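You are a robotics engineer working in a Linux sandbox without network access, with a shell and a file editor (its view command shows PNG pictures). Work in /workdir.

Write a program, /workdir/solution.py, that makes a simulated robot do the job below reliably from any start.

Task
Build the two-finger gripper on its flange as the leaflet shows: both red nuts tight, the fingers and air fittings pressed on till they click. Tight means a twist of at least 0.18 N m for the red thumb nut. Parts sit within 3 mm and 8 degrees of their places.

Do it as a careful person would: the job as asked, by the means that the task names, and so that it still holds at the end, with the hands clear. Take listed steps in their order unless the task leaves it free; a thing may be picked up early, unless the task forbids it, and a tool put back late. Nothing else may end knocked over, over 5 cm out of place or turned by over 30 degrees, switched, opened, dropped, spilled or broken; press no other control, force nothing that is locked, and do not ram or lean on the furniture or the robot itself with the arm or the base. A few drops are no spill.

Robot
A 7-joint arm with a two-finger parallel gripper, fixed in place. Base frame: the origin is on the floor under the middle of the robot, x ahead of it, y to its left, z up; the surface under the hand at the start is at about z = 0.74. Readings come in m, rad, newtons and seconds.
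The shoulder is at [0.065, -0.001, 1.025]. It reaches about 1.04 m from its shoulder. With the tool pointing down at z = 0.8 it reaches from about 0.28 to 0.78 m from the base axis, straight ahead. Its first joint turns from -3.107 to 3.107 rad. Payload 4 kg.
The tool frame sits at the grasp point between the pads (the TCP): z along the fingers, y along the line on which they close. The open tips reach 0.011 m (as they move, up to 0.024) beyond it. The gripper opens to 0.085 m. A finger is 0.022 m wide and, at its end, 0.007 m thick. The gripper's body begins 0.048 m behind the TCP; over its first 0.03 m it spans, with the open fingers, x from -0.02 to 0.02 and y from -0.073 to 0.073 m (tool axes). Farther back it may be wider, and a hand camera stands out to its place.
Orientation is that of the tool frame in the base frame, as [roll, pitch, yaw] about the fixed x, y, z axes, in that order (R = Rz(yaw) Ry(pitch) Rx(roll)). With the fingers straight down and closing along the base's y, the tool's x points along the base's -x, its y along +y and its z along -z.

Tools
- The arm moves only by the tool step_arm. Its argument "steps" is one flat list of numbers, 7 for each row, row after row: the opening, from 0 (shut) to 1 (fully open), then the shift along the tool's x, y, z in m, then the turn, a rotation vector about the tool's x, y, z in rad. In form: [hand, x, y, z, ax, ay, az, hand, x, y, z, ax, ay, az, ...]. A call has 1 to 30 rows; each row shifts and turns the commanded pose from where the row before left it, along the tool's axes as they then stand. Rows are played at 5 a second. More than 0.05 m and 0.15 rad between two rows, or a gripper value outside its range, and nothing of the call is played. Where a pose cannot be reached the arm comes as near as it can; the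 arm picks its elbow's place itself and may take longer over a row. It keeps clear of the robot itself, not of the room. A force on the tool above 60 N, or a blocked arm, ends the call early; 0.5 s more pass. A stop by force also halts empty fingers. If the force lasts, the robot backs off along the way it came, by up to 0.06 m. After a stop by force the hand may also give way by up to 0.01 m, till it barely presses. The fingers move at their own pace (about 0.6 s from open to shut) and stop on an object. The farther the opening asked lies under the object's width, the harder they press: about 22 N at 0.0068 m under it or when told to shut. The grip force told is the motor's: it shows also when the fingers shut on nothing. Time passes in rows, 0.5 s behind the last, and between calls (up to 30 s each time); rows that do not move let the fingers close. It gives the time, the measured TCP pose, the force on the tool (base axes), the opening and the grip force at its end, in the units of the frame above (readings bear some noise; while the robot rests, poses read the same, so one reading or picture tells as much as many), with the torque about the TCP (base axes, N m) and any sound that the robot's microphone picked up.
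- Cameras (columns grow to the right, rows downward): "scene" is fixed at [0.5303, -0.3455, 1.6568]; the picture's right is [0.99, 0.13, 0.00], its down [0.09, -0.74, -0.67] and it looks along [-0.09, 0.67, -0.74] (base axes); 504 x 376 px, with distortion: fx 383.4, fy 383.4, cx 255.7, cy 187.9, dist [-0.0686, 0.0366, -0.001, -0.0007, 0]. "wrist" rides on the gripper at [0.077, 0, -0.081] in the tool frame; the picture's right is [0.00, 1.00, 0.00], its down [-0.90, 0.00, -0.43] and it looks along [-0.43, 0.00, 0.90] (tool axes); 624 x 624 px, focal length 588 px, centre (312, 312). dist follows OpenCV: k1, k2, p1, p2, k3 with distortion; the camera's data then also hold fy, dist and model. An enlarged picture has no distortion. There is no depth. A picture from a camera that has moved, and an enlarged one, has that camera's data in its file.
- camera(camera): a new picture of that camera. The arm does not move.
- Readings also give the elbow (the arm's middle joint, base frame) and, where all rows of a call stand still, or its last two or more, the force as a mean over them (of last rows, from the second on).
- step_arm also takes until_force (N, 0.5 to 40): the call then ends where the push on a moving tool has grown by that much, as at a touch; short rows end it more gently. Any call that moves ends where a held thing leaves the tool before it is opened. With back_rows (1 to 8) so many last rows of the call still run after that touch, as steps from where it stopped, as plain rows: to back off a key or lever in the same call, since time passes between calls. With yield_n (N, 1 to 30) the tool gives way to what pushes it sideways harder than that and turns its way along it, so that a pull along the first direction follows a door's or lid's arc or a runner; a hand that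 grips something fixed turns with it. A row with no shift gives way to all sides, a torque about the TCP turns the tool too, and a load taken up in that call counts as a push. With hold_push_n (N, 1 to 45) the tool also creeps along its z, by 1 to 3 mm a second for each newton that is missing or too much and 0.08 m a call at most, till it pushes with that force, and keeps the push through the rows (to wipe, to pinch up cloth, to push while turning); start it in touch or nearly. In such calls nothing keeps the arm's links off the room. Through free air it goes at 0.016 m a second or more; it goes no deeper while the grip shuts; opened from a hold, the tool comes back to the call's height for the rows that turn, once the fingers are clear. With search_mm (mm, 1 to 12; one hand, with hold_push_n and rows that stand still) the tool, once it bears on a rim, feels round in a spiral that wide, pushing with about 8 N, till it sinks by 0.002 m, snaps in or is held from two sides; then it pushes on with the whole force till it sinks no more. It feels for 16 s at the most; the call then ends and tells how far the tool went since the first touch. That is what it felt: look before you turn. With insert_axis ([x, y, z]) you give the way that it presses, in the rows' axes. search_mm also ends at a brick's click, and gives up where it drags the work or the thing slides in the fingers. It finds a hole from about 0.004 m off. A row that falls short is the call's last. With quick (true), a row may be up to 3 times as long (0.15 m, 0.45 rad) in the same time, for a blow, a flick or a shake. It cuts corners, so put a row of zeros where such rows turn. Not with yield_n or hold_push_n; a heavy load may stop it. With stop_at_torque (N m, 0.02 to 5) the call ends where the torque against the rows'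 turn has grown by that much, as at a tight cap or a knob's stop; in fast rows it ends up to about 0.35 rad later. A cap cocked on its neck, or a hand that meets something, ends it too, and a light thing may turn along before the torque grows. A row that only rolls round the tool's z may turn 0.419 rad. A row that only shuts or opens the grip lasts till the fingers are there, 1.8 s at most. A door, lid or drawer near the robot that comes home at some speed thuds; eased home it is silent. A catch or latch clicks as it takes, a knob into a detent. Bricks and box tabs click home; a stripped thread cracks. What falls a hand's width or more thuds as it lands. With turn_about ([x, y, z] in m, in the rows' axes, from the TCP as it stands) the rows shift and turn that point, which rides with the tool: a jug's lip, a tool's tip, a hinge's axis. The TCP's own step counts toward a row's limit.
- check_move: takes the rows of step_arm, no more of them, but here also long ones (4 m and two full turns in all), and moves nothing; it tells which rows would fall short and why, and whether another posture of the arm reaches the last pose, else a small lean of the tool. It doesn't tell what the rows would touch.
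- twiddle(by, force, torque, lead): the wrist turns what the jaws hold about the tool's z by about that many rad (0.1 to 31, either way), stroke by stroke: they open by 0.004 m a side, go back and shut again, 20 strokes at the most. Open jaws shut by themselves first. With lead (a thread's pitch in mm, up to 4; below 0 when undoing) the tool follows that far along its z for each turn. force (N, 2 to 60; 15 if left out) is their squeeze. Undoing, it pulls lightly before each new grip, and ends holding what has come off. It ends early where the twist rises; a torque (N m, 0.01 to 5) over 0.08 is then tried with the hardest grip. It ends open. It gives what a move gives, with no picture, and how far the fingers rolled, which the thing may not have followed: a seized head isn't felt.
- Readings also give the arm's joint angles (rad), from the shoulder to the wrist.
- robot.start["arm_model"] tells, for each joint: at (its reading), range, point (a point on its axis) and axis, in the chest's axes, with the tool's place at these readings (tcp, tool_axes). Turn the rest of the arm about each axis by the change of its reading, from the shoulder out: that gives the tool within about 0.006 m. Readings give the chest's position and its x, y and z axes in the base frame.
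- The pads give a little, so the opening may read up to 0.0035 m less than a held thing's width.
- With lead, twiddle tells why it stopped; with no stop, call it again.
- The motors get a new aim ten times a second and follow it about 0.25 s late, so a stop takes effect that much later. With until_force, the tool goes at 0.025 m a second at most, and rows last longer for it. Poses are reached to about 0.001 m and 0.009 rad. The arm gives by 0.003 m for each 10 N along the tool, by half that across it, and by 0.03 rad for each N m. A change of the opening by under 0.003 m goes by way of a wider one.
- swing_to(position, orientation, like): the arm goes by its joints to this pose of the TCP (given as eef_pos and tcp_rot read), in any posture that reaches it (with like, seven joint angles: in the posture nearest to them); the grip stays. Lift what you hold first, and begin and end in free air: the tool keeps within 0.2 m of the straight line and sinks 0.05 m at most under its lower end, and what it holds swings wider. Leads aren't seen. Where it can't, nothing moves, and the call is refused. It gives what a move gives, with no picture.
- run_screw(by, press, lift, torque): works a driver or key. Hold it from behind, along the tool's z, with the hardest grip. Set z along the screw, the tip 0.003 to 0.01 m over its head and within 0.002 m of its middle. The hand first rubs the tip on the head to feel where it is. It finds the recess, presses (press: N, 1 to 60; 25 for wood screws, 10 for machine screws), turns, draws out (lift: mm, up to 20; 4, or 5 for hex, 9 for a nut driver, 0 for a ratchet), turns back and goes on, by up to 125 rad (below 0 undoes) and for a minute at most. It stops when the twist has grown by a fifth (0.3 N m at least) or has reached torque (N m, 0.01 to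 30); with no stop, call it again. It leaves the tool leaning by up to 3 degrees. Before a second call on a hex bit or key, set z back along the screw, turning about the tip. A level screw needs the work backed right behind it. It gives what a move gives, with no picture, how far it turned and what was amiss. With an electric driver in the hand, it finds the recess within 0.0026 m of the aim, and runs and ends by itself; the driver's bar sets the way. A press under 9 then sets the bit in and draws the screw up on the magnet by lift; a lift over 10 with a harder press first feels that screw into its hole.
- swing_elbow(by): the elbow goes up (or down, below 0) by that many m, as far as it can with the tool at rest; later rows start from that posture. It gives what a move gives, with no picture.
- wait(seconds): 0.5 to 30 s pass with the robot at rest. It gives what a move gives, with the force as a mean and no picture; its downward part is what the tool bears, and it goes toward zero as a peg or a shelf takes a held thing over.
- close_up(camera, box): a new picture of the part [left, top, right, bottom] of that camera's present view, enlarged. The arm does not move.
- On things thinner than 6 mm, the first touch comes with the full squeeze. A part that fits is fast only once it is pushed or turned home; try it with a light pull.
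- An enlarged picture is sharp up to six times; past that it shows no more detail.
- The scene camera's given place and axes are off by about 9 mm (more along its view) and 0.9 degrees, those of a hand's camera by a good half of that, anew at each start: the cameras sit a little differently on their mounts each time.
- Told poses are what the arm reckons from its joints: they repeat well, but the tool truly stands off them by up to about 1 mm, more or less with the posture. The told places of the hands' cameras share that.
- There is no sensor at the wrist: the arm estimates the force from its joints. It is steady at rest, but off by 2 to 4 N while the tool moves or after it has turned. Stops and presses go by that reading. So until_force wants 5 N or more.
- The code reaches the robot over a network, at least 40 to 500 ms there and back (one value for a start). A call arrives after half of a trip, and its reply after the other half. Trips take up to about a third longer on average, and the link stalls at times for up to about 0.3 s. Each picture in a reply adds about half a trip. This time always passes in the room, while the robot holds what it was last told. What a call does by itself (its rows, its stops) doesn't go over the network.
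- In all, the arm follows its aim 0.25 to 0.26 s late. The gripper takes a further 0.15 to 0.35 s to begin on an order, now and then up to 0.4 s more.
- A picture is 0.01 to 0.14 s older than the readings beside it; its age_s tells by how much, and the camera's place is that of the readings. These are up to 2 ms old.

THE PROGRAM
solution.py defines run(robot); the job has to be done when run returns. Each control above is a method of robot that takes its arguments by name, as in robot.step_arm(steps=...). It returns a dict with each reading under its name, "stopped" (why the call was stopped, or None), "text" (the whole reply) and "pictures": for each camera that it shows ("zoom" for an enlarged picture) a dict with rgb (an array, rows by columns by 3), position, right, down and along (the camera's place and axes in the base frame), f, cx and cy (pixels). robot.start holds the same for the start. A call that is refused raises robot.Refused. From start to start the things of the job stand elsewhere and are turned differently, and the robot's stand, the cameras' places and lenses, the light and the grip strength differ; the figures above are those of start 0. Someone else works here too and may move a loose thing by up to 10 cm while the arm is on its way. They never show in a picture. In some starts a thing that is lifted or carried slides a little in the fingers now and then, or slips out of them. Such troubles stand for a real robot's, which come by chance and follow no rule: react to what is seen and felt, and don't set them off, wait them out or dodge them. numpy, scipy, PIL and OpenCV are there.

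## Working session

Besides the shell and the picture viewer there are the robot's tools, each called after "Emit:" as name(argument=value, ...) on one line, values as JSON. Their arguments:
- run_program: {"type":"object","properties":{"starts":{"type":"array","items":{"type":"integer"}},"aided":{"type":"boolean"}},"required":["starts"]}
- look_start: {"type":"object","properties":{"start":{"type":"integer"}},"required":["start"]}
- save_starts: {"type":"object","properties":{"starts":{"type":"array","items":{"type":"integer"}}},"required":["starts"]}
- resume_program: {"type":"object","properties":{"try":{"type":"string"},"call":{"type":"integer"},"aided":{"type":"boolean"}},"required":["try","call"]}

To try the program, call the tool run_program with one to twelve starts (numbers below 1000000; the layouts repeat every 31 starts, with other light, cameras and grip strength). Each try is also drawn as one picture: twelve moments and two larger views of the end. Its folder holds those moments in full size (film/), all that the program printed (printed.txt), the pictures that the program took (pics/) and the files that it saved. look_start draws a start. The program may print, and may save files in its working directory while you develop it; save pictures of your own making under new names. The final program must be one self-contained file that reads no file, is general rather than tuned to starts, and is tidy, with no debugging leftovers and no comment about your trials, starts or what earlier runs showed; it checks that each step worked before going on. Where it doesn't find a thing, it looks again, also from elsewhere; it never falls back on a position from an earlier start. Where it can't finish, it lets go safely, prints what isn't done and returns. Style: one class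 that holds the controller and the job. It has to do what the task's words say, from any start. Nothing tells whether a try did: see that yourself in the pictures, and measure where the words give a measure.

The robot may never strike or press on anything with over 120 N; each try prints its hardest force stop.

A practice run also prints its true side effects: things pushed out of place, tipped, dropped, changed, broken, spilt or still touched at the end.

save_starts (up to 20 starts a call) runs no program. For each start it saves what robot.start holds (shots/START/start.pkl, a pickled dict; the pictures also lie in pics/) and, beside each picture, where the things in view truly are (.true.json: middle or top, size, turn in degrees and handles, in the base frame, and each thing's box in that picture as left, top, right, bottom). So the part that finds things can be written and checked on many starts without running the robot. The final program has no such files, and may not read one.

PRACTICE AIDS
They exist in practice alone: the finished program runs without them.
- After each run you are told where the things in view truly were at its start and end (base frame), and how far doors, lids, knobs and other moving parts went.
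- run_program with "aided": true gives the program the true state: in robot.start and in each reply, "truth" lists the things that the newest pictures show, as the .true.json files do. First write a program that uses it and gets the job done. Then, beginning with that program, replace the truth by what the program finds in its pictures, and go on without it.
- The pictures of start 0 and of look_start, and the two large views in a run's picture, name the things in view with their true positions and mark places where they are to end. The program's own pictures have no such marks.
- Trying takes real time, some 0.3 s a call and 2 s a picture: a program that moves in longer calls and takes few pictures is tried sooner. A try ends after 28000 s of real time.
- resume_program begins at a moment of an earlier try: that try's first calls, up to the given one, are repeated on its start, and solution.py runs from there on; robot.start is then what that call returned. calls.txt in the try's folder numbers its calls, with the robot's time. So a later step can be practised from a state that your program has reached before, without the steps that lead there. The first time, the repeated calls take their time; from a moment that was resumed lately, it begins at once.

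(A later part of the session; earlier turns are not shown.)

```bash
                slid.append(fit(model, start, views, others, most=200, spread=(3, 0.5, 3, DEG, 5 * DEG, spin), axes=axes))
        self.note("held " + held.name, found, model, views, place, axes)
        best = max(slid, key=lambda r: r.score, default=found)
        if best.score > found.score + 0.1:
            found = best
            self.note("slid " + held.name, found, model, views, place, axes)
        if found.score < 0.35:
            raise RuntimeError("it cannot be made out between the fingers")
        held.place = inverse(self.hand) @ found.place
        return view

    def park(self):
        """Sets the held part down on a free spot of the table."""
        self.held.cost = 0.0
        plan = self.plan_parking([self.held], -1.0)
        if not plan:
            raise RuntimeError("there is no place to set it down")
        self.travel(raised(plan.place, 25) @ inverse(self.held.place))
        self.measure()
        self.move(raised(plan.place, 8) @ inverse(self.held.place), stride=10)
        self.feel(raised(plan.place, -3) @ inverse(self.held.place), force=6)
        part = self.release(room=10)
        part.place = plan.place
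        self.loose.append(part)

    def rake(self, part):
        """Draws the nearer end of a part that is out of reach towards the robot, with the shut fingers."""
        model = self.models[part.name]
        dots, middle = apply(part.place, model.dots), apply(part.place, model.middle)
        outward, points = unit(np.r_[middle[:2], 0]), self.obstacles(middle, part)
        across, starts = (dots - middle) @ np.cross(UP, outward), []
        for share, lean in product((0.7, -0.7, 0.4, -0.4, 0), (35, 45, 55)):
            edge = dots[np.abs(across - share * np.abs(across).max()) < 8]
            behind = edge[(edge @ outward).argmax()] + 18 * outward
            hand = leaning_out(np.r_[behind[:2], TABLE + 6.7], lean * DEG) @ pose(z=5 - tip_reach(0))
            starts.append((self.awkward(hand, 0, points) + lean / 10 + behind @ outward / 2 - 40 * abs(share), hand))
        cost, hand = min(starts, key=lambda start: start[0])
        if cost == np.inf:
            raise RuntimeError("the fingers cannot get at it")
        self.gap = 0.0
        self.travel(raised(hand, 40))
        if self.feel(hand, stride=3) and self.hand[2, 3] > hand[2, 3] + 2:
            raise RuntimeError("the fingers met something on their way down")
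        self.feel(pose(*-55 * outward) @ hand, stride=4, force=15)
        self.move(pose(*5 * outward) @ self.aim, pose(*5 * outward) @ raised(self.aim, 60), stride=15)
        self.survey()

    def fetch(self, step):
        """Picks a part up so that it can go into its seat, after moving it to a better place if need be."""
        for _ in range(8):
            parts = [part for part in self.loose if part.name == step.name]
            if not parts:
                raise RuntimeError("it was not found")
            plans = [(self.plan(part, step), part) for part in parts]
            plan, part = min(plans, key=lambda p: p[0].cost + 50 * (p[0].seat is None) if p[0] else np.inf)
            self.planned(part, plan)
            if not plan:
                if self.inspect(part, self.look_at(part.place[:3, 3], 300)):
                    self.rake(part)
                continue
            self.gap = 85.0
            self.travel(self.clear_above(part.place @ inverse(plan.hold.place)))
            if self.inspect(part, self.look()):
                self.pick(part, plan.hold)
                if plan.seat is not None:
                    return plan.seat
                self.park()
        raise RuntimeError("no way was found to take it")

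    def planned(self, part, plan):
        pass

    def match_host(self, step, seat, view):
        """The seat, shifted to suit the part that this one meshes with or goes on."""
        if step.host is None:
            return seat
        host = self.built[step.host]
        views = self.closer(view, apply(self.base @ host.place, self.models[host.name].hull))
        found = self.refit_built(host, views, [(self.models[step.name], self.hand @ self.held.place)],
                                 spread=(1.5 if host.name != "pinion" else 0.4, 0.4, 0.3, 0.2 * DEG, 0.2 * DEG,
                                         3 * DEG if host.name == "pinion" else 0.5 * DEG))
        if found.score > 0.5 and found.count > 40:
            host.place = found.place
        if host.name == "pinion":
            return seat @ pose(-PITCH_RADIUS * wrap(yaw_of(host.place), 30 * DEG))
        joint = apply(inverse(host.seat), seat[:3, 3])
        return pose(*apply(host.place, joint)[:2] - seat[:2, 3]) @ seat

    def hand_for(self, seat, above=0.0):
        return self.base @ raised(seat, above) @ inverse(self.held.place)

    def height_over(self, seat):
        return apply(inverse(self.base @ seat) @ self.hand @ self.held.place, self.held.point)[2] - self.held.point[2]

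    def insert(self, step, seat):
        """Lowers the held part into its seat; after each miss it looks again and aims a little aside."""
        drop, snaps = PARTS[step.name].drop, step.name in ("finger", "fitting")
        for aside in (0, 0), (0, 0), (0.9, 0), (-0.9, 0), (0, 0.9), (0, -0.9), (1.2, 1.2), (-1.2, -1.2), (1.2, -1.2), (-1.2, 1.2):
            self.travel(self.hand_for(seat, step.entry + 12))
            view = self.measure()
            self.refit_base(view, [(self.models[step.name], self.hand @ self.held.place)])
            target = pose(*aside) @ self.match_host(step, seat, view)
            if self.seating_cost(self.held, raised(target, 1.5), step.entry, self.obstacles(self.hand[:3, 3])) == np.inf:
                raise RuntimeError("it has slid too far in the fingers")
            self.clicked = False
            self.move(self.hand_for(target, step.entry + 3), stride=5)
            self.feel(self.hand_for(target, drop or -2.5))
            for _ in range(3 if snaps else 0 if step.name == "nut" else 1):
                height = self.height_over(seat)
                if height < step.entry - 2 and (not self.clicked if snaps else height > drop + 1.5):
                    self.feel(self.hand_for(target, drop or -8))
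            height = self.height_over(seat)
            self.inserted(step, target, aside, height)
            if self.clicked if snaps else height < (step.entry - 1.5 if step.name == "nut" else drop + 2):
                return target
            self.move(self.hand_for(target, step.entry + 5), stride=5)
        raise RuntimeError("it does not go in")

    def inserted(self, *a):
        pass

    def tighten(self):
        """Turns the nut down until the twist is well over what counts as tight."""
        for _ in range(8):
            self.read(self.robot.twiddle(by=31, force=15, torque=0.25, lead=1))
            self.aim, self.gap = self.hand, self.width
            if "torque asked for" in str(self.reply["stopped"]):
                return
        raise RuntimeError("it does not get tight")

    def is_seated(self, part, view):
        """Fits a part that was put in, and tells whether it sits in its place."""
        model = self.models[part.name]
        found = self.refit_built(part, self.closer(view, apply(self.base @ raised(part.place, 2), model.hull)))
        part.place = found.place
        error = apply(found.place, model.middle) - apply(part.seat, model.middle)
        return found.score > 0.45 and np.abs(error).max() < 2.5 and found.place[2, 2] > np.cos(6 * DEG)

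    def put_in(self, step):
        if step.name == "housing":
            self.refit_base(self.look_at(self.base[:3, 3], 260))
        seat = self.fetch(step)
        target = self.insert(step, seat)
        if step.name == "nut":
            self.tighten()
        self.built.append(Record(name=step.name, seat=seat, place=target))
        self.release()
        self.grip(85)
        view = self.look()
        self.refit_base(view)
        if not self.is_seated(self.built[-1], view):
            print("NOT SEATED", step.name)

    def recover(self):
        """Gets clear after a trouble, and sets down what is still in the hand."""
        if self.held and self.width < self.held.width / 2:
            self.held = None
        if not self.held:
            self.grip(self.width + 6)
        self.move(raised(self.aim, max(0, min(60, TABLE + 200 - self.aim[2, 3]))), stride=10)
        if self.held:
            self.park()

    def do(self, step):
        """Does a step of the leaflet; after a trouble it gets clear, looks again and starts anew."""
        for attempt in range(6):
            try:
                if attempt:
                    self.recover()
                    self.survey(attempt)
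                return self.put_in(step)
            except (RuntimeError, self.robot.Refused) as trouble:
                print(f"{step.name}: {trouble}")
        raise RuntimeError(f"the {step.name} could not be fitted")

    def run(self):
        try:
            self.find_flange()
            self.survey()
            for step in LEAFLET:
                self.do(step)
        except (RuntimeError, self.robot.Refused) as trouble:
            print(f"Stopped: {trouble}. Not fitted: {', '.join(step.name for step in LEAFLET[len(self.built):])}.")
        self.recover()
        self.move(raised(self.aim, max(0, TABLE + 220 - self.aim[2, 3])))


def run(robot):
    Builder(robot).run()
E
sed -i 's/^from types import SimpleNamespace as Record/from itertools import product, takewhile\nfrom types import SimpleNamespace as Record/' a_head.py
python - <<'E'
s=open('/workdir/dev/z_dev.py').read()
s=s[:s.index('class Dev(')]
s=s.replace("TRUE = {","TRUE = {'parts block':('block',(0,0),0),")
s+='''
import traceback
def say(*a):
    with open('dev.txt','a') as f: print(*a,file=f)
class Dev(Builder):
    def note(s,label,result,model,views,prior,axes=np.eye(3)):
        d=(apply(result.place,model.middle)-apply(prior,model.middle))@axes
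        say(f'#{s.robot.n} {label}: score {result.score:.2f} n {getattr(result,"count",0)} d',np.round(d,2),np.round(turn_between(prior,result.place)@axes/DEG,1))
        if label!='base' or result.score<0.6: cv2.imwrite(f'o{s.robot.n:03d}_{label.replace(" ","_")}.jpg',draw(views[-1],[(model,result.place)])[...,::-1])
    def read(s,reply):
        super().read(reply)
        if reply.get('heard') or (reply.get('stopped') and 'as was asked' not in reply['stopped']):
            say(f'#{s.robot.n}   t {reply["t"]} heard {reply.get("heard")} stop {reply.get("stopped")} gap {s.width:.1f} at',np.round(s.hand[:3,3]),'F',reply['ft_force'])
    def planned(s,part,plan):
        if not plan: return say(f'#{s.robot.n} PLAN {part.name} none',np.round(part.place[:3,3]))
        h=part.place@inverse(plan.hold.place);e=(s.base@plan.seat if plan.seat is not None else plan.place)@inverse(plan.hold.place)
        say(f'#{s.robot.n} PLAN {part.name} t {s.reply["t"]} at',np.round(part.place[:3,3]),f'up {part.place[2,2]:.2f} cost {plan.hold.cost:.1f}/{plan.cost:.1f} gap {plan.hold.gap} pt {plan.hold.point} lean {np.arccos(min(1,-h[2,2]))/DEG:.0f}/{np.arccos(min(1,-e[2,2]))/DEG:.0f} roll {attitude(h)[1]/DEG:.0f}/{attitude(e)[1]/DEG:.0f}','PARK' if plan.seat is None else '')
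    def inserted(s,step,target,aside,height):
        say(f'#{s.robot.n} INSERT {step.name} aside {aside} height {height:.2f} clicked {s.clicked} shift',np.round(target[:2,3]-step.seat[:2,3],2),'off',np.round((inverse(s.base@target)@s.hand@s.held.place)[:2,3],2),'F',s.reply['ft_force'])
        if height>PARTS[step.name].drop+2 and not (step.name=='nut' and height<7.4): print(f'miss {step.name} {height:.1f}',end='; ')
    def survey(s,round_=0):
        super().survey(round_)
        say(f'#{s.robot.n} SURVEY',round_,[(p.name,np.round(p.place[:2,3]).tolist(),round(p.place[2,2],1),round(p.score,2)) for p in s.loose])
    def calibrate(s,view):
        ok=super().calibrate(view);say('CAL',ok,np.round(s.camera[:3,3],2));return ok
    def pick(s,part,hold):
        super().pick(part,hold);say(f'#{s.robot.n} picked gap {s.width:.1f} force {s.reply["finger_force"]}')
    def recover(s):
        say(f'#{s.robot.n} RECOVER');super().recover()
    def do(s,step):
        st={k:v for k,v in vars(s).items() if k not in ('robot','models','rests','table')}
        pickle.dump((s.robot.n,st),open(f'state{len(s.built):02d}.pkl','wb'))
        if not os.path.exists('table.pkl'): pickle.dump(s.table,open('table.pkl','wb'))
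        super().do(step)
RESUME=None
def run(robot):
    np.set_printoptions(suppress=True,linewidth=200,legacy='1.25')
    robot=Tap(robot);b=Dev(robot)
    try:
        if RESUME:
            d=glob.glob(f'/workdir/runs/{RESUME[0]}*')[0]
            n,st=pickle.load(open(f'{d}/state{RESUME[1]:02d}.pkl','rb'));vars(b).update(st);b.table=pickle.load(open(f'{d}/table.pkl','rb'));robot.n=n
            for step in LEAFLET[RESUME[1]:RESUME[2]]: b.do(step)
        else: b.run()
    except Exception: traceback.print_exc()
    finally:
        pickle.dump(robot.log,open('log.pkl','wb'));print('END t',b.reply['t'],'calls',robot.n,'built',len(b.built))
'''
open('/workdir/dev/z_dev.py','w').write(s)
E
./build.sh z_dev.py
cat > t10.py <<'E'
exec(open('/workdir/dev/ld.py').read())
import time
L=load('015_start0');t=time.time()
class R:
    start=L[0][2];n=0
b=Dev(R);print('init',time.time()-t);say=print
V,dev,T=survey_of('015_start0')
print({n:[np.round(-r[2,:3],1).tolist() for r in R_] for n,R_ in b.rests.items()})
FL={0:(506.4,365,-45),2:(401,330,-45),3:(508,366,-45),4:(617,50,-90),5:(471.7,330,-45),6:(365.5,365,-45)}
for s in map(int,sys.argv[1:]):
    J=json.load(open(f'/workdir/shots/{s}/pics/000_scene.true.json'))['things']
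    x,y,a=FL.get(s,FL[0]);b.base=pose(x,y,756,a*DEG);b.built=[]
    b.loose=[true_part(t) for t in J if t['name'] in TRUE]
    F=solid(pads(85)+links(85),30)
    b.table=chart([],b.base);b.table.free=np.zeros(b.table.seen.shape,bool);b.table.free[90:480,60:260]=True
    print('layout',s)
    for step in LEAFLET:
        t=time.time();parts=[p for p in b.loose if p.name==step.name]
        if parts:
            plans=[(b.plan(p,step),p) for p in parts]
            plan,part=min(plans,key=lambda p: p[0].cost + 50 * (p[0].seat is None) if p[0] else np.inf)
            if s in (0,) or not plan or plan.cost>8 or plan.hold.cost>3: b.planned(part,plan);print('      ',round(time.time()-t,1)) if time.time()-t>1.5 else 0
            b.loose=[p for p in b.loose if p is not part]
        b.built.append(Record(name=step.name,seat=step.seat,place=step.seat))
E
OMP_NUM_THREADS=1 python t10.py 0 2 3 4 5 6 11 13 15
```

```text
init 0.587043046951294
{'housing': [[-0.0, -0.0, -1.0], [0.0, -0.0, 1.0], [-0.0, 1.0, -0.0], [-0.0, -1.0, -0.0], [1.0, -0.0, -0.0], [-1.0, -0.0, -0.0]], 'cover': [[-0.0, -0.0, -1.0], [0.0, -0.0, 1.0], [-0.0, -1.0, -0.0], [1.0, -0.0, -0.0]], 'nut': [[-0.0, -0.0, -1.0], [0.0, -0.0, 1.0], [0.6, -0.3, -0.8], [0.9, -0.5, -0.0]], 'tip': [[-0.0, -0.0, -1.0], [0.0, -0.0, 1.0], [1.0, -0.0, -0.0], [0.7, 0.7, -0.0]], 'pinion': [[-0.0, -0.0, -1.0], [0.0, -0.0, 1.0], [0.7, 0.7, 0.0]], 'sensor': [[-0.0, -0.0, -1.0], [1.0, 0.3, -0.0], [0.0, -0.0, 1.0]], 'fitting': [[-0.0, -0.0, -1.0], [0.9, -0.5, -0.0], [0.0, -0.0, 1.0]], 'finger': [[-0.0, -0.0, -1.0], [1.0, -0.0, 0.1], [-1.0, -0.0, 0.1], [-0.0, -1.0, 0.0], [-0.0, 0.9, 0.5], [0.4, 0.8, 0.5], [0.0, -0.0, 1.0]], 'dowel': [[-0.0, -0.0, -1.0], [0.8, 0.6, -0.0], [0.0, -0.0, 1.0]], 'rack': [[-0.0, -0.0, -1.0], [-0.0, 1.0, -0.0], [-0.0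, -1.0, -0.0], [-0.4, -0.0, 0.9], [1.0, -0.0, -0.0], [0.7, -0.0, 0.7], [-1.0, -0.0, -0.0]]}
layout 0
#0 PLAN housing t 0.0 at [355. 597. 740.] up 1.00 cost 0.2/0.6 gap 42.5 pt [0, -39.7, 14] lean 0/0 roll -42/100 
#0 PLAN pinion t 0.0 at [401. 318. 740.] up 1.00 cost 0.0/12.3 gap 36.5 pt [0, 0, 10.5] lean 0/0 roll 4/-6 
#0 PLAN rack t 0.0 at [361. 443. 740.] up 1.00 cost 0.2/8.0 gap 18 pt [20, 0, 18] lean 0/0 roll 42/101 
#0 PLAN rack t 0.0 at [574. 198. 740.] up 1.00 cost 0.4/8.1 gap 18 pt [20, 0, 18] lean 0/0 roll 82/-83 
#0 PLAN dowel t 0.0 at [169. 438. 740.] up 1.00 cost 0.0/15.0 gap 20 pt [0, 0, 15.5] lean 0/0 roll 0/-2 
#0 PLAN dowel t 0.0 at [526. 474. 740.] up 1.00 cost 0.0/15.0 gap 20 pt [0, 0, 15.5] lean 0/0 roll 2/5 
#0 PLAN cover t 0.0 at [857. 272. 740.] up 1.00 cost 8.1/15.5 gap 68 pt [-15, 0, 6.2] lean 30/30 roll -28/101 
#0 PLAN nut t 0.0 at [627. 242. 740.] up 1.00 cost 0.0/0.0 gap 35.4 pt [0, 0, 11] lean 0/0 roll 3/0 
#0 PLAN nut t 0.0 at [425. 228. 740.] up 1.00 cost 0.0/0.0 gap 35.4 pt [0, 0, 11] lean 0/0 roll -3/3 
#0 PLAN finger t 0.0 at [371. 266. 740.] up 1.00 cost 0.3/0.3 gap 25.9 pt [0, 0, 27] lean 0/0 roll -67/12 
#0 PLAN finger t 0.0 at [594. 439. 740.] up 1.00 cost 0.2/0.2 gap 25.9 pt [0, 0, 27] lean 0/0 roll 45/7 
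#0 PLAN tip t 0.0 at [338. 337. 740.] up 1.00 cost 0.0/0.1 gap 30 pt [0, 0, 11] lean 0/0 roll 9/12 
#0 PLAN tip t 0.0 at [581. 119. 740.] up 1.00 cost 0.2/0.2 gap 30 pt [0, 0, 11] lean 0/0 roll 41/7 
#0 PLAN fitting t 0.0 at [132. 515. 740.] up 1.00 cost 0.1/3.4 gap 26 pt [0, 0, 15.5] lean 0/0 roll 25/13 
#0 PLAN fitting t 0.0 at [454. 274. 740.] up 1.00 cost 0.2/3.0 gap 26 pt [0, 0, 15.5] lean 0/0 roll -37/7 
#0 PLAN sensor t 0.0 at [517. 581. 740.] up 1.00 cost 3.0/3.0 gap 23 pt [0, 0, 28.5] lean 15/15 roll -0/10 
layout 2
#0 PLAN pinion t 0.0 at [344. 223. 740.] up 1.00 cost 0.0/12.3 gap 36.5 pt [0, 0, 10.5] lean 0/0 roll 4/-9 
#0 PLAN dowel t 0.0 at [306. 245. 740.] up 1.00 cost 0.0/15.0 gap 20 pt [0, 0, 15.5] lean 0/0 roll -3/-5 
#0 PLAN dowel t 0.0 at [212. 453. 740.] up 1.00 cost 0.0/15.0 gap 20 pt [0, 0, 15.5] lean 0/0 roll 3/1 
layout 3
#0 PLAN pinion t 0.0 at [368. 447. 740.] up 1.00 cost 0.1/12.4 gap 36.5 pt [0, 0, 10.5] lean 0/0 roll 14/-6 
#0 PLAN dowel t 0.0 at [355. 331. 740.] up 1.00 cost 0.0/15.0 gap 20 pt [0, 0, 15.5] lean 0/0 roll 1/-2 
#0 PLAN dowel t 0.0 at [421. 316. 740.] up 1.00 cost 0.0/15.0 gap 20 pt [0, 0, 15.5] lean 0/0 roll 3/5 
#0 PLAN nut t 0.0 at [685. 362. 740.] up 1.00 cost 3.0/3.1 gap 35.4 pt [0, 0, 11] lean 15/15 roll -5/8 PARK
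#0 PLAN tip t 0.0 at [673. 425. 740.] up 1.00 cost 3.1/3.1 gap 30 pt [0, 0, 11] lean 15/15 roll -15/7 
layout 4
#0 PLAN pinion t 0.0 at [ 487. -253.  740.] up 1.00 cost 0.1/12.4 gap 36.5 pt [0, 0, 10.5] lean 0/0 roll -15/10 
#0 PLAN dowel t 0.0 at [523. 150. 740.] up 1.00 cost 0.0/15.0 gap 20 pt [0, 0, 15.5] lean 0/0 roll -2/-1 
#0 PLAN dowel t 0.0 at [452. 222. 740.] up 1.00 cost 0.0/15.0 gap 20 pt [0, 0, 15.5] lean 0/0 roll 5/7 
#0 PLAN fitting t 0.0 at [773. 355. 740.] up 1.00 cost 3.0/3.1 gap 26 pt [0, 0, 15.5] lean 15/15 roll 2/10 PARK
layout 5
#0 PLAN pinion t 0.0 at [289. 257. 740.] up 1.00 cost 0.0/12.3 gap 36.5 pt [0, 0, 10.5] lean 0/0 roll -8/-5 
#0 PLAN dowel t 0.0 at [265. 570. 740.] up 1.00 cost 0.0/15.0 gap 20 pt [0, 0, 15.5] lean 0/0 roll 2/-1 
#0 PLAN dowel t 0.0 at [187. 552. 740.] up 1.00 cost 0.0/15.0 gap 20 pt [0, 0, 15.5] lean 0/0 roll 3/6 
layout 6
#0 PLAN pinion t 0.0 at [362. 184. 740.] up 1.00 cost 0.0/12.4 gap 36.5 pt [0, 0, 10.5] lean 0/0 roll -11/-15 
#0 PLAN rack t 0.0 at [ 73. 392. 740.] up 1.00 cost 0.4/8.1 gap 18 pt [20, 0, 18] lean 0/0 roll -88/87 
#0 PLAN dowel t 0.0 at [356. 546. 740.] up 1.00 cost 0.0/15.0 gap 20 pt [0, 0, 15.5] lean 0/0 roll -4/5 
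#0 PLAN dowel t 0.0 at [ 83. 587. 740.] up 1.00 cost 0.0/15.0 gap 20 pt [0, 0, 15.5] lean 0/0 roll 6/-5 
#0 PLAN tip t 0.0 at [473. 352. 740.] up 1.00 cost 8.7/8.7 gap 25 pt [0, 0, 11] lean 15/15 roll 49/-3 
layout 11
#0 PLAN pinion t 0.0 at [786. 337. 740.] up 1.00 cost 3.0/17.2 gap 36.5 pt [0, 0, 10.5] lean 15/15 roll 3/-96 
#0 PLAN rack none [496. 265. 740.]
#0 PLAN dowel t 0.0 at [289. 368. 740.] up 1.00 cost 0.0/15.0 gap 20 pt [0, 0, 15.5] lean 0/0 roll 1/-2 
#0 PLAN dowel t 0.0 at [297. 551. 740.] up 1.00 cost 0.0/15.0 gap 20 pt [0, 0, 15.5] lean 0/0 roll 3/5 
#0 PLAN cover t 0.0 at [850. 235. 740.] up 1.00 cost 8.2/15.6 gap 68 pt [-15, 0, 6.2] lean 30/30 roll -40/101 
#0 PLAN nut t 0.0 at [766. 149. 740.] up 1.00 cost 3.0/3.0 gap 35.4 pt [0, 0, 11] lean 15/15 roll -1/-7 PARK
#0 PLAN fitting t 0.0 at [649. 468. 740.] up 1.00 cost 3.1/16.4 gap 26 pt [0, 0, 15.5] lean 15/15 roll 13/13 
#0 PLAN fitting none [501. 448. 740.]
layout 13
#0 PLAN housing none [438. 495. 740.]
#0 PLAN pinion t 0.0 at [584. 436. 740.] up 1.00 cost 0.0/12.3 gap 36.5 pt [0, 0, 10.5] lean 0/0 roll -8/-6 
#0 PLAN rack t 0.0 at [509. 150. 740.] up 1.00 cost 0.4/8.1 gap 18 pt [20, 0, 18] lean 0/0 roll 94/-83 
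#0 PLAN dowel t 0.0 at [494. 233. 740.] up 1.00 cost 0.0/15.0 gap 20 pt [0, 0, 15.5] lean 0/0 roll 6/-2 
#0 PLAN dowel t 0.0 at [555. 565. 740.] up 1.00 cost 3.0/3.1 gap 20 pt [0, 0, 15.5] lean 15/15 roll -2/11 PARK
#0 PLAN cover t 0.0 at [781. 240. 740.] up 1.00 cost 8.3/15.7 gap 68 pt [-15, 0, 6.2] lean 30/30 roll -71/101 
#0 PLAN nut t 0.0 at [665. 403. 740.] up 1.00 cost 3.0/3.0 gap 35.4 pt [0, 0, 11] lean 15/15 roll 6/-5 PARK
#0 PLAN tip t 0.0 at [825. 347. 740.] up 1.00 cost 6.0/6.1 gap 30 pt [0, 0, 11] lean 30/30 roll 11/7 
layout 15
#0 PLAN pinion t 0.0 at [512. 165. 740.] up 1.00 cost 0.0/12.3 gap 36.5 pt [0, 0, 10.5] lean 0/0 roll -6/-6 
#0 PLAN dowel t 0.0 at [167. 535. 740.] up 1.00 cost 0.0/15.0 gap 20 pt [0, 0, 15.5] lean 0/0 roll 1/-2 
#0 PLAN dowel t 0.0 at [387. 420. 740.] up 1.00 cost 0.2/15.2 gap 20 pt [0, 0, 15.5] lean 0/0 roll 57/5 
#0 PLAN cover none [847. 263. 740.]
#0 PLAN tip t 0.0 at [713. 342. 740.] up 1.00 cost 3.1/3.2 gap 30 pt [0, 0, 11] lean 15/15 roll 34/7 
```

Emit:
run_program(starts=[0,1,2,3])

```text
start 0: the program ran to its end; ended at 1216 s after 528 calls; force stops 0; side effects: none; picture: runs/018_start0/film.png
truly, at the start (base frame, m): gripper housing middle [0.35, 0.61, 0.749], turned -160.0 degrees; brass pinion middle [0.401, 0.318, 0.746], turned -93.0 degrees; gripper cover middle [0.857, 0.272, 0.744], turned -10.0 degrees; toothed rack middle [0.572, 0.198, 0.755], turned -81.0 degrees; dowel pin middle [0.526, 0.474, 0.75], turned 74.0 degrees; finger tip middle [0.338, 0.337, 0.749], turned -126.0 degrees; toothed rack middle [0.359, 0.443, 0.755], turned -89.0 degrees; dowel pin middle [0.169, 0.438, 0.75], turned -6.0 degrees; finger tip middle [0.581, 0.119, 0.749], turned -127.0 degrees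; jaw sensor middle [0.517, 0.581, 0.757], turned -27.0 degrees; snap-on finger middle [0.379, 0.261, 0.764], turned -121.0 degrees; red thumb nut middle [0.425, 0.228, 0.747], turned 40.0 degrees; air fitting middle [0.132, 0.515, 0.754], turned -109.0 degrees; snap-on finger middle [0.593, 0.43, 0.764], turned 171.0 degrees; red thumb nut middle [0.627, 0.242, 0.747], turned -171.0 degrees; air fitting middle [0.454, 0.274, 0.754], turned 84.0 degrees
truly, at the end (base frame, m): gripper housing middle [0.497, 0.356, 0.765], turned -45.0 degrees; gripper cover middle [0.507, 0.366, 0.778], turned -45.0 degrees; toothed rack middle [0.491, 0.358, 0.777], turned 135.0 degrees; dowel pin middle [0.477, 0.396, 0.772], turned 72.0 degrees; finger tip middle [0.338, 0.337, 0.749], turned -126.0 degrees; toothed rack middle [0.523, 0.374, 0.777], turned -45.0 degrees; dowel pin middle [0.537, 0.336, 0.772], turned -46.0 degrees; finger tip middle [0.581, 0.119, 0.749], turned -127.0 degrees; jaw sensor middle [0.517, 0.581, 0.757], turned -27.0 degrees; snap-on finger middle [0.379, 0.261, 0.764], turned -121.0 degrees; red thumb nut middle [0.555, 0.317, 0.789], turned 10.0 degrees; air fitting middle [0.132, 0.515, 0.754], turned -109.0 degrees; snap-on finger middle [0.593, 0.43, 0.764], turned 171.0 degrees; red thumb nut middle [0.459, 0.414, 0.789], turned -166.0 degrees; air fitting middle [0.454, 0.274, 0.754], turned 84.0 degrees
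pinion: the fingers did not close on it
pinion: stopped in row 4: the held thing left the tool; the commanded pose is now the measured one
miss rack 11.8; miss dowel 10.0; finger: it is not where it was seen
finger: it is not where it was seen
finger: the fingers did not close on it
finger: the fingers did not close on it
finger: the fingers did not close on it
finger: the fingers did not close on it
Stopped: the finger could not be fitted. Not fitted: finger, finger, tip, tip, fitting, fitting, sensor.
END t 1215.5 calls 528 built 9

start 1: the program ran to its end; ended at 1038 s after 482 calls; force stops 0; side effects: none; picture: runs/018_start1/film.png
truly, at the start (base frame, m): gripper housing middle [0.165, 0.577, 0.749], turned -64.0 degrees; brass pinion middle [0.648, 0.087, 0.746], turned -7.0 degrees; gripper cover middle [0.612, 0.291, 0.744], turned -59.0 degrees; toothed rack middle [0.321, 0.231, 0.755], turned -58.0 degrees; dowel pin middle [0.253, 0.473, 0.75], turned -91.0 degrees; finger tip middle [0.593, 0.099, 0.749], turned 35.0 degrees; toothed rack middle [0.336, 0.56, 0.755], turned 169.0 degrees; dowel pin middle [0.03, 0.435, 0.75], turned -21.0 degrees; finger tip middle [0.451, 0.064, 0.749], turned 164.0 degrees; jaw sensor middle [0.296, 0.495, 0.757], turned 140.0 degrees; snap-on finger middle [0.366, 0.129, 0.764], turned 144.0 degrees; red thumb nut middle [0.439, 0.182, 0.747], turned 74.0 degrees; air fitting middle [0.227, 0.308, 0.754], turned -102.0 degrees; snap-on finger middle [0.496, 0.13, 0.764], turned 69.0 degrees; red thumb nut middle [0.512, 0.427, 0.747], turned -96.0 degrees; air fitting middle [0.095, 0.404, 0.754], turned 153.0 degrees
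truly, at the end (base frame, m): gripper housing middle [0.357, 0.356, 0.765], turned -45.0 degrees; gripper cover middle [0.366, 0.366, 0.778], turned 135.0 degrees; toothed rack middle [0.352, 0.356, 0.777], turned 135.0 degrees; dowel pin middle [0.337, 0.396, 0.772], turned -113.0 degrees; finger tip middle [0.593, 0.099, 0.749], turned 35.0 degrees; toothed rack middle [0.38, 0.376, 0.777], turned -45.0 degrees; dowel pin middle [0.396, 0.336, 0.772], turned -84.0 degrees; finger tip middle [0.451, 0.064, 0.749], turned 164.0 degrees; jaw sensor middle [0.296, 0.495, 0.757], turned 140.0 degrees; snap-on finger middle [0.366, 0.129, 0.764], turned 144.0 degrees; red thumb nut middle [0.414, 0.317, 0.789], turned 49.0 degrees; air fitting middle [0.227, 0.308, 0.754], turned -102.0 degrees; snap-on finger middle [0.496, 0.13, 0.764], turned 69.0 degrees; red thumb nut middle [0.348, 0.392, 0.789], turned 133.0 degrees; air fitting middle [0.095, 0.404, 0.754], turned 153.0 degrees; gripper leaflet middle [0.552, 0.596, 0.873], turned -44.0 degrees
miss rack 11.8; miss rack 10.5; miss rack 11.4; miss rack 11.2; miss rack 11.2; miss rack 3.2; nut: it is not where it was seen
miss nut 7.5; miss nut 8.1; nut: it does not get tight
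nut: it was not found
nut: it was not found
nut: it was not found
nut: it was not found
Stopped: the nut could not be fitted. Not fitted: nut, finger, finger, tip, tip, fitting, fitting, sensor.
END t 1037.3 calls 482 built 8

start 2: the program ran to its end; ended at 746 s after 432 calls; force stops 0; side effects: none; picture: runs/018_start2/film.png
truly, at the start (base frame, m): gripper housing middle [0.323, 0.538, 0.749], turned -142.0 degrees; brass pinion middle [0.344, 0.223, 0.746], turned -8.0 degrees; gripper cover middle [0.593, 0.218, 0.744], turned -157.0 degrees; toothed rack middle [0.252, 0.219, 0.755], turned -170.0 degrees; dowel pin middle [0.212, 0.453, 0.75], turned 158.0 degrees; finger tip middle [0.362, 0.165, 0.749], turned -76.0 degrees; toothed rack middle [0.495, 0.398, 0.755], turned 60.0 degrees; dowel pin middle [0.306, 0.245, 0.75], turned 21.0 degrees; finger tip middle [0.551, 0.339, 0.749], turned -112.0 degrees; jaw sensor middle [0.112, 0.523, 0.757], turned -138.0 degrees; snap-on finger middle [0.26, 0.296, 0.764], turned 21.0 degrees; red thumb nut middle [0.432, 0.173, 0.747], turned -163.0 degrees; air fitting middle [0.179, 0.439, 0.754], turned 14.0 degrees; snap-on finger middle [0.61, 0.104, 0.764], turned 177.0 degrees; red thumb nut middle [0.493, 0.149, 0.747], turned 1.0 degrees; air fitting middle [0.438, 0.445, 0.754], turned 11.0 degrees
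truly, at the end (base frame, m): gripper housing middle [0.392, 0.321, 0.765], turned -45.0 degrees; gripper cover middle [0.402, 0.33, 0.778], turned -45.0 degrees; toothed rack middle [0.418, 0.338, 0.777], turned -45.0 degrees; finger tip middle [0.362, 0.165, 0.749], turned -76.0 degrees; toothed rack middle [0.385, 0.323, 0.777], turned 135.0 degrees; jaw sensor middle [0.112, 0.523, 0.757], turned -138.0 degrees; snap-on finger middle [0.26, 0.296, 0.764], turned 21.0 degrees; red thumb nut middle [0.432, 0.173, 0.747], turned -163.0 degrees; air fitting middle [0.179, 0.439, 0.754], turned 14.0 degrees; snap-on finger middle [0.61, 0.104, 0.764], turned 177.0 degrees; red thumb nut middle [0.449, 0.282, 0.789], turned -22.0 degrees; air fitting middle [0.438, 0.445, 0.754], turned 11.0 degrees; parts block middle [0.15, 0.412, 0.747], turned -45.0 degrees
miss rack 11.7; nut: the fingers did not close on it
nut: the fingers did not close on it
nut: the fingers did not close on it
nut: the fingers did not close on it
nut: the fingers did not close on it
nut: the fingers did not close on it
Stopped: the nut could not be fitted. Not fitted: nut, finger, finger, tip, tip, fitting, fitting, sensor.
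END t 745.6 calls 432 built 8

start 3: the program ran to its end; ended at 1317 s after 514 calls; force stops 0; side effects: none; picture: runs/018_start3/film.png
truly, at the start (base frame, m): gripper housing middle [0.385, 0.607, 0.749], turned -164.0 degrees; brass pinion middle [0.368, 0.447, 0.746], turned 50.0 degrees; gripper cover middle [0.643, 0.026, 0.744], turned -60.0 degrees; toothed rack middle [0.531, 0.554, 0.755], turned -116.0 degrees; dowel pin middle [0.421, 0.316, 0.75], turned 160.0 degrees; finger tip middle [0.673, 0.425, 0.749], turned 17.0 degrees; toothed rack middle [0.313, 0.494, 0.755], turned -76.0 degrees; dowel pin middle [0.355, 0.331, 0.75], turned -76.0 degrees; finger tip middle [0.75, 0.193, 0.749], turned -148.0 degrees; jaw sensor middle [0.453, 0.171, 0.757], turned -42.0 degrees; snap-on finger middle [0.551, 0.489, 0.764], turned 43.0 degrees; red thumb nut middle [0.504, 0.227, 0.747], turned -73.0 degrees; air fitting middle [0.364, 0.256, 0.754], turned 128.0 degrees; snap-on finger middle [0.749, 0.049, 0.764], turned -143.0 degrees; red thumb nut middle [0.685, 0.362, 0.747], turned -97.0 degrees; air fitting middle [0.241, 0.548, 0.754], turned 82.0 degrees
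truly, at the end (base frame, m): gripper housing middle [0.498, 0.356, 0.765], turned -45.0 degrees; gripper cover middle [0.508, 0.366, 0.778], turned 135.0 degrees; toothed rack middle [0.492, 0.358, 0.777], turned 134.0 degrees; dowel pin middle [0.478, 0.395, 0.772], turned 161.0 degrees; finger tip middle [0.489, 0.384, 0.83], turned -134.0 degrees; toothed rack middle [0.524, 0.373, 0.777], turned -44.0 degrees; finger tip middle [0.526, 0.347, 0.83], turned -134.0 degrees; jaw sensor middle [0.477, 0.335, 0.779], turned -16.0 degrees; snap-on finger middle [0.483, 0.377, 0.807], turned 136.0 degrees; red thumb nut middle [0.555, 0.317, 0.789], turned -103.0 degrees; air fitting middle [0.453, 0.359, 0.781], turned 135.0 degrees; snap-on finger middle [0.533, 0.354, 0.807], turned -45.0 degrees; red thumb nut middle [0.459, 0.414, 0.789], turned -98.0 degrees; air fitting middle [0.501, 0.311, 0.781], turned 75.0 degrees; parts block middle [0.256, 0.447, 0.747], turned -45.0 degrees; gripper leaflet middle [0.727, 0.593, 0.873], turned -45.0 degrees
miss rack 11.9; miss rack 11.6; miss rack 12.3; miss rack 11.5; miss rack 11.7; cover: the fingers did not close on it
miss fitting 5.9; miss fitting 6.5; miss fitting 6.0; miss fitting 6.9; miss fitting 6.6; miss fitting 7.1; END t 1316.5 calls 514 built 16
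```

```bash
cd /workdir/runs; cut -c1-210 018_start0/dev.txt | grep -v "base:" | head -120
```

```text
CAL True [ 75.47  -4.13 -90.14]
#43 SURVEY 0 [('block', [256.0, 446.0], 1.0, 0.93), ('housing', [355.0, 596.0], 1.0, 0.93), ('cover', [856.0, 272.0], 1.0, 0.99), ('nut', [627.0, 242.0], 1.0, 0.94), ('nut', [425.0, 227.0], 1.0, 0.93), ('tip', 
#46 PLAN housing t 80.1 at [355. 596. 740.] up 1.00 cost 0.2/0.6 gap 42.5 pt [0, -39.7, 14] lean 0/0 roll -42/100 
#49 loose housing: score 0.95 n 630 d [-0.23  0.39  0.39] [-0. -0.  0.]
#53 picked gap 32.5 force 21.9
#56 held housing: score 0.96 n 389 d [ 0.18 -0.04 -0.09] [0.1 0.  0.1]
#59 INSERT housing aside (0, 0) height 0.57 clicked False shift [0. 0.] off [-0.08  0.1 ] F [-0.3, 0.2, 1.9]
#63 built housing: score 0.92 n 594 d [-0.05 -0.02  0.12] [-0.3 -0.1 -0. ]
#63 PLAN pinion t 119.9 at [401. 317. 740.] up 1.00 cost 0.0/13.0 gap 36.5 pt [0, 0, 10.5] lean 0/0 roll 4/-5 
#67 loose pinion: score 0.84 n 1122 d [-0.21  0.08  0.55] [ 0.1 -0.  -0.1]
#70 RECOVER
#102 SURVEY 1 [('block', [256.0, 446.0], 1.0, 0.95), ('cover', [856.0, 271.0], 1.0, 0.98), ('nut', [626.0, 242.0], 1.0, 0.96), ('nut', [424.0, 228.0], 1.0, 0.9), ('tip', [338.0, 336.0], 1.0, 1.0), ('tip', [580.
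#102 PLAN pinion t 182.3 at [326. 295. 741.] up 1.00 cost 0.3/13.3 gap 36.5 pt [0, 0, 10.5] lean 0/0 roll 76/25 
#106 loose pinion: score 0.83 n 1116 d [ 0.47 -0.61 -1.18] [ 0.1  0.  -0. ]
#110 picked gap 26.2 force 22.2
#112   t 209.0 heard None stop stopped in row 4: the held thing left the tool; the commanded pose is now the measured one gap 0.0 at [385. 316. 831.] F [0.1, -1.8, 0.3]
#112 RECOVER
#144 SURVEY 2 [('block', [256.0, 446.0], 1.0, 0.95), ('cover', [855.0, 271.0], 1.0, 0.97), ('nut', [424.0, 227.0], 1.0, 0.98), ('nut', [626.0, 242.0], 1.0, 0.97), ('tip', [338.0, 336.0], 1.0, 0.99), ('tip', [58
#144 PLAN pinion t 258.4 at [380. 310. 741.] up 1.00 cost 0.0/13.2 gap 36.5 pt [0, 0, 10.5] lean 0/0 roll 5/25 
#148 loose pinion: score 0.84 n 1114 d [ 0.36  0.02 -0.27] [ 0.1 -0.   0.2]
#152 picked gap 26.2 force 21.7
#156 held pinion: score 0.83 n 978 d [ 0.02 -0.01 -0.14] [0.1 0.3 0.1]
#158 INSERT pinion aside (0, 0) height 6.10 clicked False shift [0. 0.] off [-0.26  0.21] F [-0.9, -0.3, -0.4]
#163 built pinion: score 0.80 n 1022 d [-0.37  0.07 -0.1 ] [-0.1  0.1 -0.3]
#163 PLAN rack t 297.8 at [360. 442. 740.] up 1.00 cost 0.2/8.2 gap 18 pt [20, 0, 18] lean 0/0 roll 40/102 
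#167 loose rack: score 0.92 n 1076 d [ 0.49 -0.05  0.08] [0.  0.1 0.7]
#171 picked gap 8.0 force 22.2
#175 held rack: score 0.92 n 874 d [ 0.17 -0.08  0.1 ] [ 0.2 -0.5 -0. ]
#176 built pinion: score 0.81 n 726 d [ 0.17 -0.03 -0.27] [ 0. -0. -0.]
#178 INSERT rack aside (0, 0) height -0.37 clicked False shift [0.06 0.  ] off [0.13 0.21] F [-1.6, -1.2, 5.5]
#183 built rack: score 0.93 n 1132 d [ 0.07  0.17 -0.27] [-0.3 -0.4  0.2]
#183 PLAN rack t 330.6 at [573. 198. 740.] up 1.00 cost 0.4/9.2 gap 18 pt [20, 0, 18] lean 0/0 roll 82/-83 
#187 loose rack: score 0.90 n 1136 d [ 0.76 -0.41  0.33] [-0.   0.1  0.1]
#191 picked gap 8.0 force 21.5
#195 held rack: score 0.94 n 868 d [ 0.14 -0.09 -0.09] [ 0.3 -0.1 -0.1]
#196 built pinion: score 0.80 n 728 d [-0.29 -0.03  0.02] [0.  0.1 0. ]
#198 INSERT rack aside (0, 0) height 11.79 clicked False shift [-0.06  0.  ] off [ 0.49 -0.14] F [0.5, -0.1, 1.3]
#202 held rack: score 0.94 n 846 d [ 0.    0.06 -0.04] [-0.2  0.1  0.3]
#203 built pinion: score 0.81 n 790 d [ 0.03 -0.05 -0.07] [0.  0.1 0.1]
#205 INSERT rack aside (0, 0) height -0.46 clicked False shift [-0.04  0.  ] off [-0.47 -0.26] F [0.0, -0.8, 4.3]
#210 built rack: score 0.94 n 1054 d [ 0.19 -0.24 -0.21] [0.4 0.  0.1]
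#210 PLAN dowel t 376.6 at [169. 437. 741.] up 1.00 cost 0.0/16.0 gap 20 pt [0, 0, 15.5] lean 0/0 roll -1/-2 
#215 loose dowel: score 0.94 n 612 d [ 0.13 -0.38 -1.46] [ 0.  -0.1  0.1]
#219 picked gap 10.1 force 21.1
#223 held dowel: score 0.75 n 612 d [ 0.3   0.02 -0.29] [-0.2 -0.1 -0. ]
#225 INSERT dowel aside (0, 0) height 2.41 clicked False shift [0. 0.] off [-0.46 -0.32] F [-0.1, -1.1, -0.1]
#230 built dowel: score 0.90 n 444 d [-0.01  0.09  0.07] [ 0.3 -0.1 -0. ]
#230 PLAN dowel t 416.2 at [526. 473. 741.] up 1.00 cost 0.1/15.5 gap 20 pt [0, 0, 15.5] lean 0/0 roll 24/-9 
#234 loose dowel: score 0.96 n 612 d [ 0.01  0.23 -0.93] [-0.1 -0.2  6.8]
#234 PLAN dowel t 422.1 at [526. 474. 740.] up 1.00 cost 0.1/15.4 gap 20 pt [0, 0, 15.5] lean 0/0 roll 16/21 
#237 loose dowel: score 0.95 n 604 d [-0.03 -0.25 -0.06] [-0.  -0.1  4.5]
#241 picked gap 9.5 force 21.6
#245 held dowel: score 0.82 n 466 d [ 0.21 -0.01 -0.3 ] [ 0.  -0.2 -0. ]
#247 INSERT dowel aside (0, 0) height 10.04 clicked False shift [0. 0.] off [0.38 0.11] F [-0.5, 0.8, -0.5]
#251 held dowel: score 0.83 n 466 d [-0.02 -0.01 -0.01] [ 0.1 -0.3 -0. ]
#253 INSERT dowel aside (0, 0) height 3.03 clicked False shift [0. 0.] off [0.28 0.24] F [0.0, 0.9, 0.8]
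#258 built dowel: score 0.96 n 436 d [-0.08  0.24  0.  ] [ 0.4  0.  -0. ]
#258 PLAN cover t 460.6 at [855. 271. 742.] up 1.00 cost 6.1/16.1 gap 68 pt [0, 0, 6.2] lean 30/30 roll -28/-81 
#261 loose cover: score 0.90 n 597 d [ 0.82  0.27 -1.29] [ 0.   0.  -0.1]
#265 picked gap 58.1 force 21.5
#268 held cover: score 0.98 n 594 d [0.78 0.02 0.1 ] [-0.1 -0.2  0. ]
#270 INSERT cover aside (0, 0) height 0.40 clicked False shift [0. 0.] off [ 0.19 -0.14] F [-1.0, -3.1, 3.4]
#274 built cover: score 0.99 n 516 d [-0.12  0.02  0.29] [ 0.1  0.1 -0.1]
#274 PLAN nut t 496.7 at [424. 227. 740.] up 1.00 cost 0.0/0.0 gap 35.4 pt [0, 0, 11] lean 0/0 roll 2/0 
#278 loose nut: score 0.77 n 496 d [0.19 0.06 0.13] [ 0.1 -0.2 -1. ]
#282 picked gap 25.2 force 21.5
#286 held nut: score 0.81 n 442 d [ 0.26  0.01 -0.67] [ 0.  -0.2 -0. ]
#288 INSERT nut aside (0, 0) height 7.09 clicked False shift [0. 0.] off [0.2  0.02] F [0.2, 0.3, 0.6]
#291   t 708.0 heard None stop the twist at the wrist rose to the torque asked for gap 38.5 at [555. 317. 814.] F [0.2, 0.5, -0.3]
#296 built nut: score 0.79 n 492 d [0.39 0.1  1.59] [ 0.6  0.3 -0. ]
#296 PLAN nut t 713.7 at [626. 242. 741.] up 1.00 cost 0.0/0.0 gap 35.4 pt [0, 0, 11] lean 0/0 roll -6/3 
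#300 loose nut: score 0.77 n 506 d [ 0.46  0.01 -0.6 ] [ 0.  -0.1  0.2]
#304 picked gap 25.9 force 21.4
#308 held nut: score 0.82 n 492 d [ 0.45 -0.02  0.82] [0.5 0.4 0. ]
#310 INSERT nut aside (0, 0) height 6.78 clicked False shift [0. 0.] off [ 0.63 -0.65] F [0.2, 0.1, -0.1]
#313   t 915.3 heard None stop the twist at the wrist rose to the torque asked for gap 38.5 at [459. 414. 818.] F [0.2, 1.5, -0.8]
#318 built nut: score 0.77 n 492 d [ 0.43 -0.38  0.69] [-0.1  0.1  0. ]
#318 PLAN finger t 920.9 at [370. 265. 741.] up 1.00 cost 0.3/0.3 gap 25.9 pt [0, 0, 27] lean 0/0 roll -67/12 
#324 lost finger: score 0.00 n 0 d [0. 0. 0.] [-0. -0. -9.]
#324 RECOVER
#358 SURVEY 1 [('tip', [339.0, 337.0], 1.0, 0.97), ('tip', [765.0, 574.0], 1.0, 0.68), ('sensor', [517.0, 581.0], 1.0, 0.81), ('fitting', [454.0, 275.0], 1.0, 0.81), ('finger', [595.0, 440.0], 1.0, 0.91), ('fin
#358 PLAN finger t 984.7 at [371. 265. 739.] up 1.00 cost 0.3/0.3 gap 25.9 pt [0, 0, 27] lean 0/0 roll -68/12 
#361 lost finger: score 0.00 n 0 d [0. 0. 0.] [-0.  0. -9.]
#361 RECOVER
#393 SURVEY 2 [('tip', [581.0, 119.0], 1.0, 1.0), ('tip', [337.0, 336.0], 1.0, 0.99), ('sensor', [517.0, 581.0], 1.0, 0.86), ('fitting', [454.0, 275.0], 1.0, 0.73), ('fitting', [286.0, 446.0], -0.0, 0.78), ('fi
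#393 PLAN finger t 1030.8 at [371. 266. 740.] up 1.00 cost 0.3/0.3 gap 25.9 pt [0, 0, 27] lean 0/0 roll -67/12 
#397 loose finger: score 0.86 n 1384 d [-0.31 -0.08 -0.3 ] [ 0.1 -0.1  0.2]
#402 RECOVER
#434 SURVEY 3 [('block', [281.0, 422.0], 1.0, 1.0), ('tip', [581.0, 119.0], 1.0, 1.0), ('tip', [338.0, 337.0], 1.0, 0.98), ('sensor', [517.0, 581.0], 1.0, 0.85), ('fitting', [454.0, 274.0], 1.0, 0.72), ('finger
#434 PLAN finger t 1087.3 at [371. 266. 738.] up 1.00 cost 0.3/0.3 gap 25.9 pt [0, 0, 27] lean 0/0 roll -67/12 
#438 loose finger: score 0.85 n 1198 d [-0.07  0.19 -0.35] [ 0.1 -0.   0. ]
#443 RECOVER
#475 SURVEY 4 [('block', [279.0, 428.0], 1.0, 0.62), ('tip', [581.0, 119.0], 1.0, 1.0), ('tip', [338.0, 337.0], 1.0, 0.99), ('sensor', [517.0, 581.0], 1.0, 0.89), ('fitting', [454.0, 274.0], 1.0, 0.73), ('finge
#475 PLAN finger t 1140.4 at [371. 266. 739.] up 1.00 cost 0.3/0.3 gap 25.9 pt [0, 0, 27] lean 0/0 roll -67/12 
#479 loose finger: score 0.85 n 1390 d [-0.27 -0.31  0.08] [ 0.1 -0.1  0.1]
#484 RECOVER
#516 SURVEY 5 [('block', [281.0, 429.0], 1.0, 0.77), ('tip', [581.0, 120.0], 1.0, 1.0), ('tip', [338.0, 337.0], 1.0, 0.99), ('sensor', [517.0, 581.0], 1.0, 0.77), ('fitting', [454.0, 275.0], 1.0, 0.72), ('finge
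#516 PLAN finger t 1193.3 at [371. 266. 739.] up 1.00 cost 0.3/0.3 gap 25.9 pt [0, 0, 27] lean 0/0 roll -68/12 
#520 loose finger: score 0.87 n 1390 d [-0.4  -0.43  0.04] [ 0.  -0.1  0.7]
#525 RECOVER
```

View /workdir/runs/018_start3/film.png

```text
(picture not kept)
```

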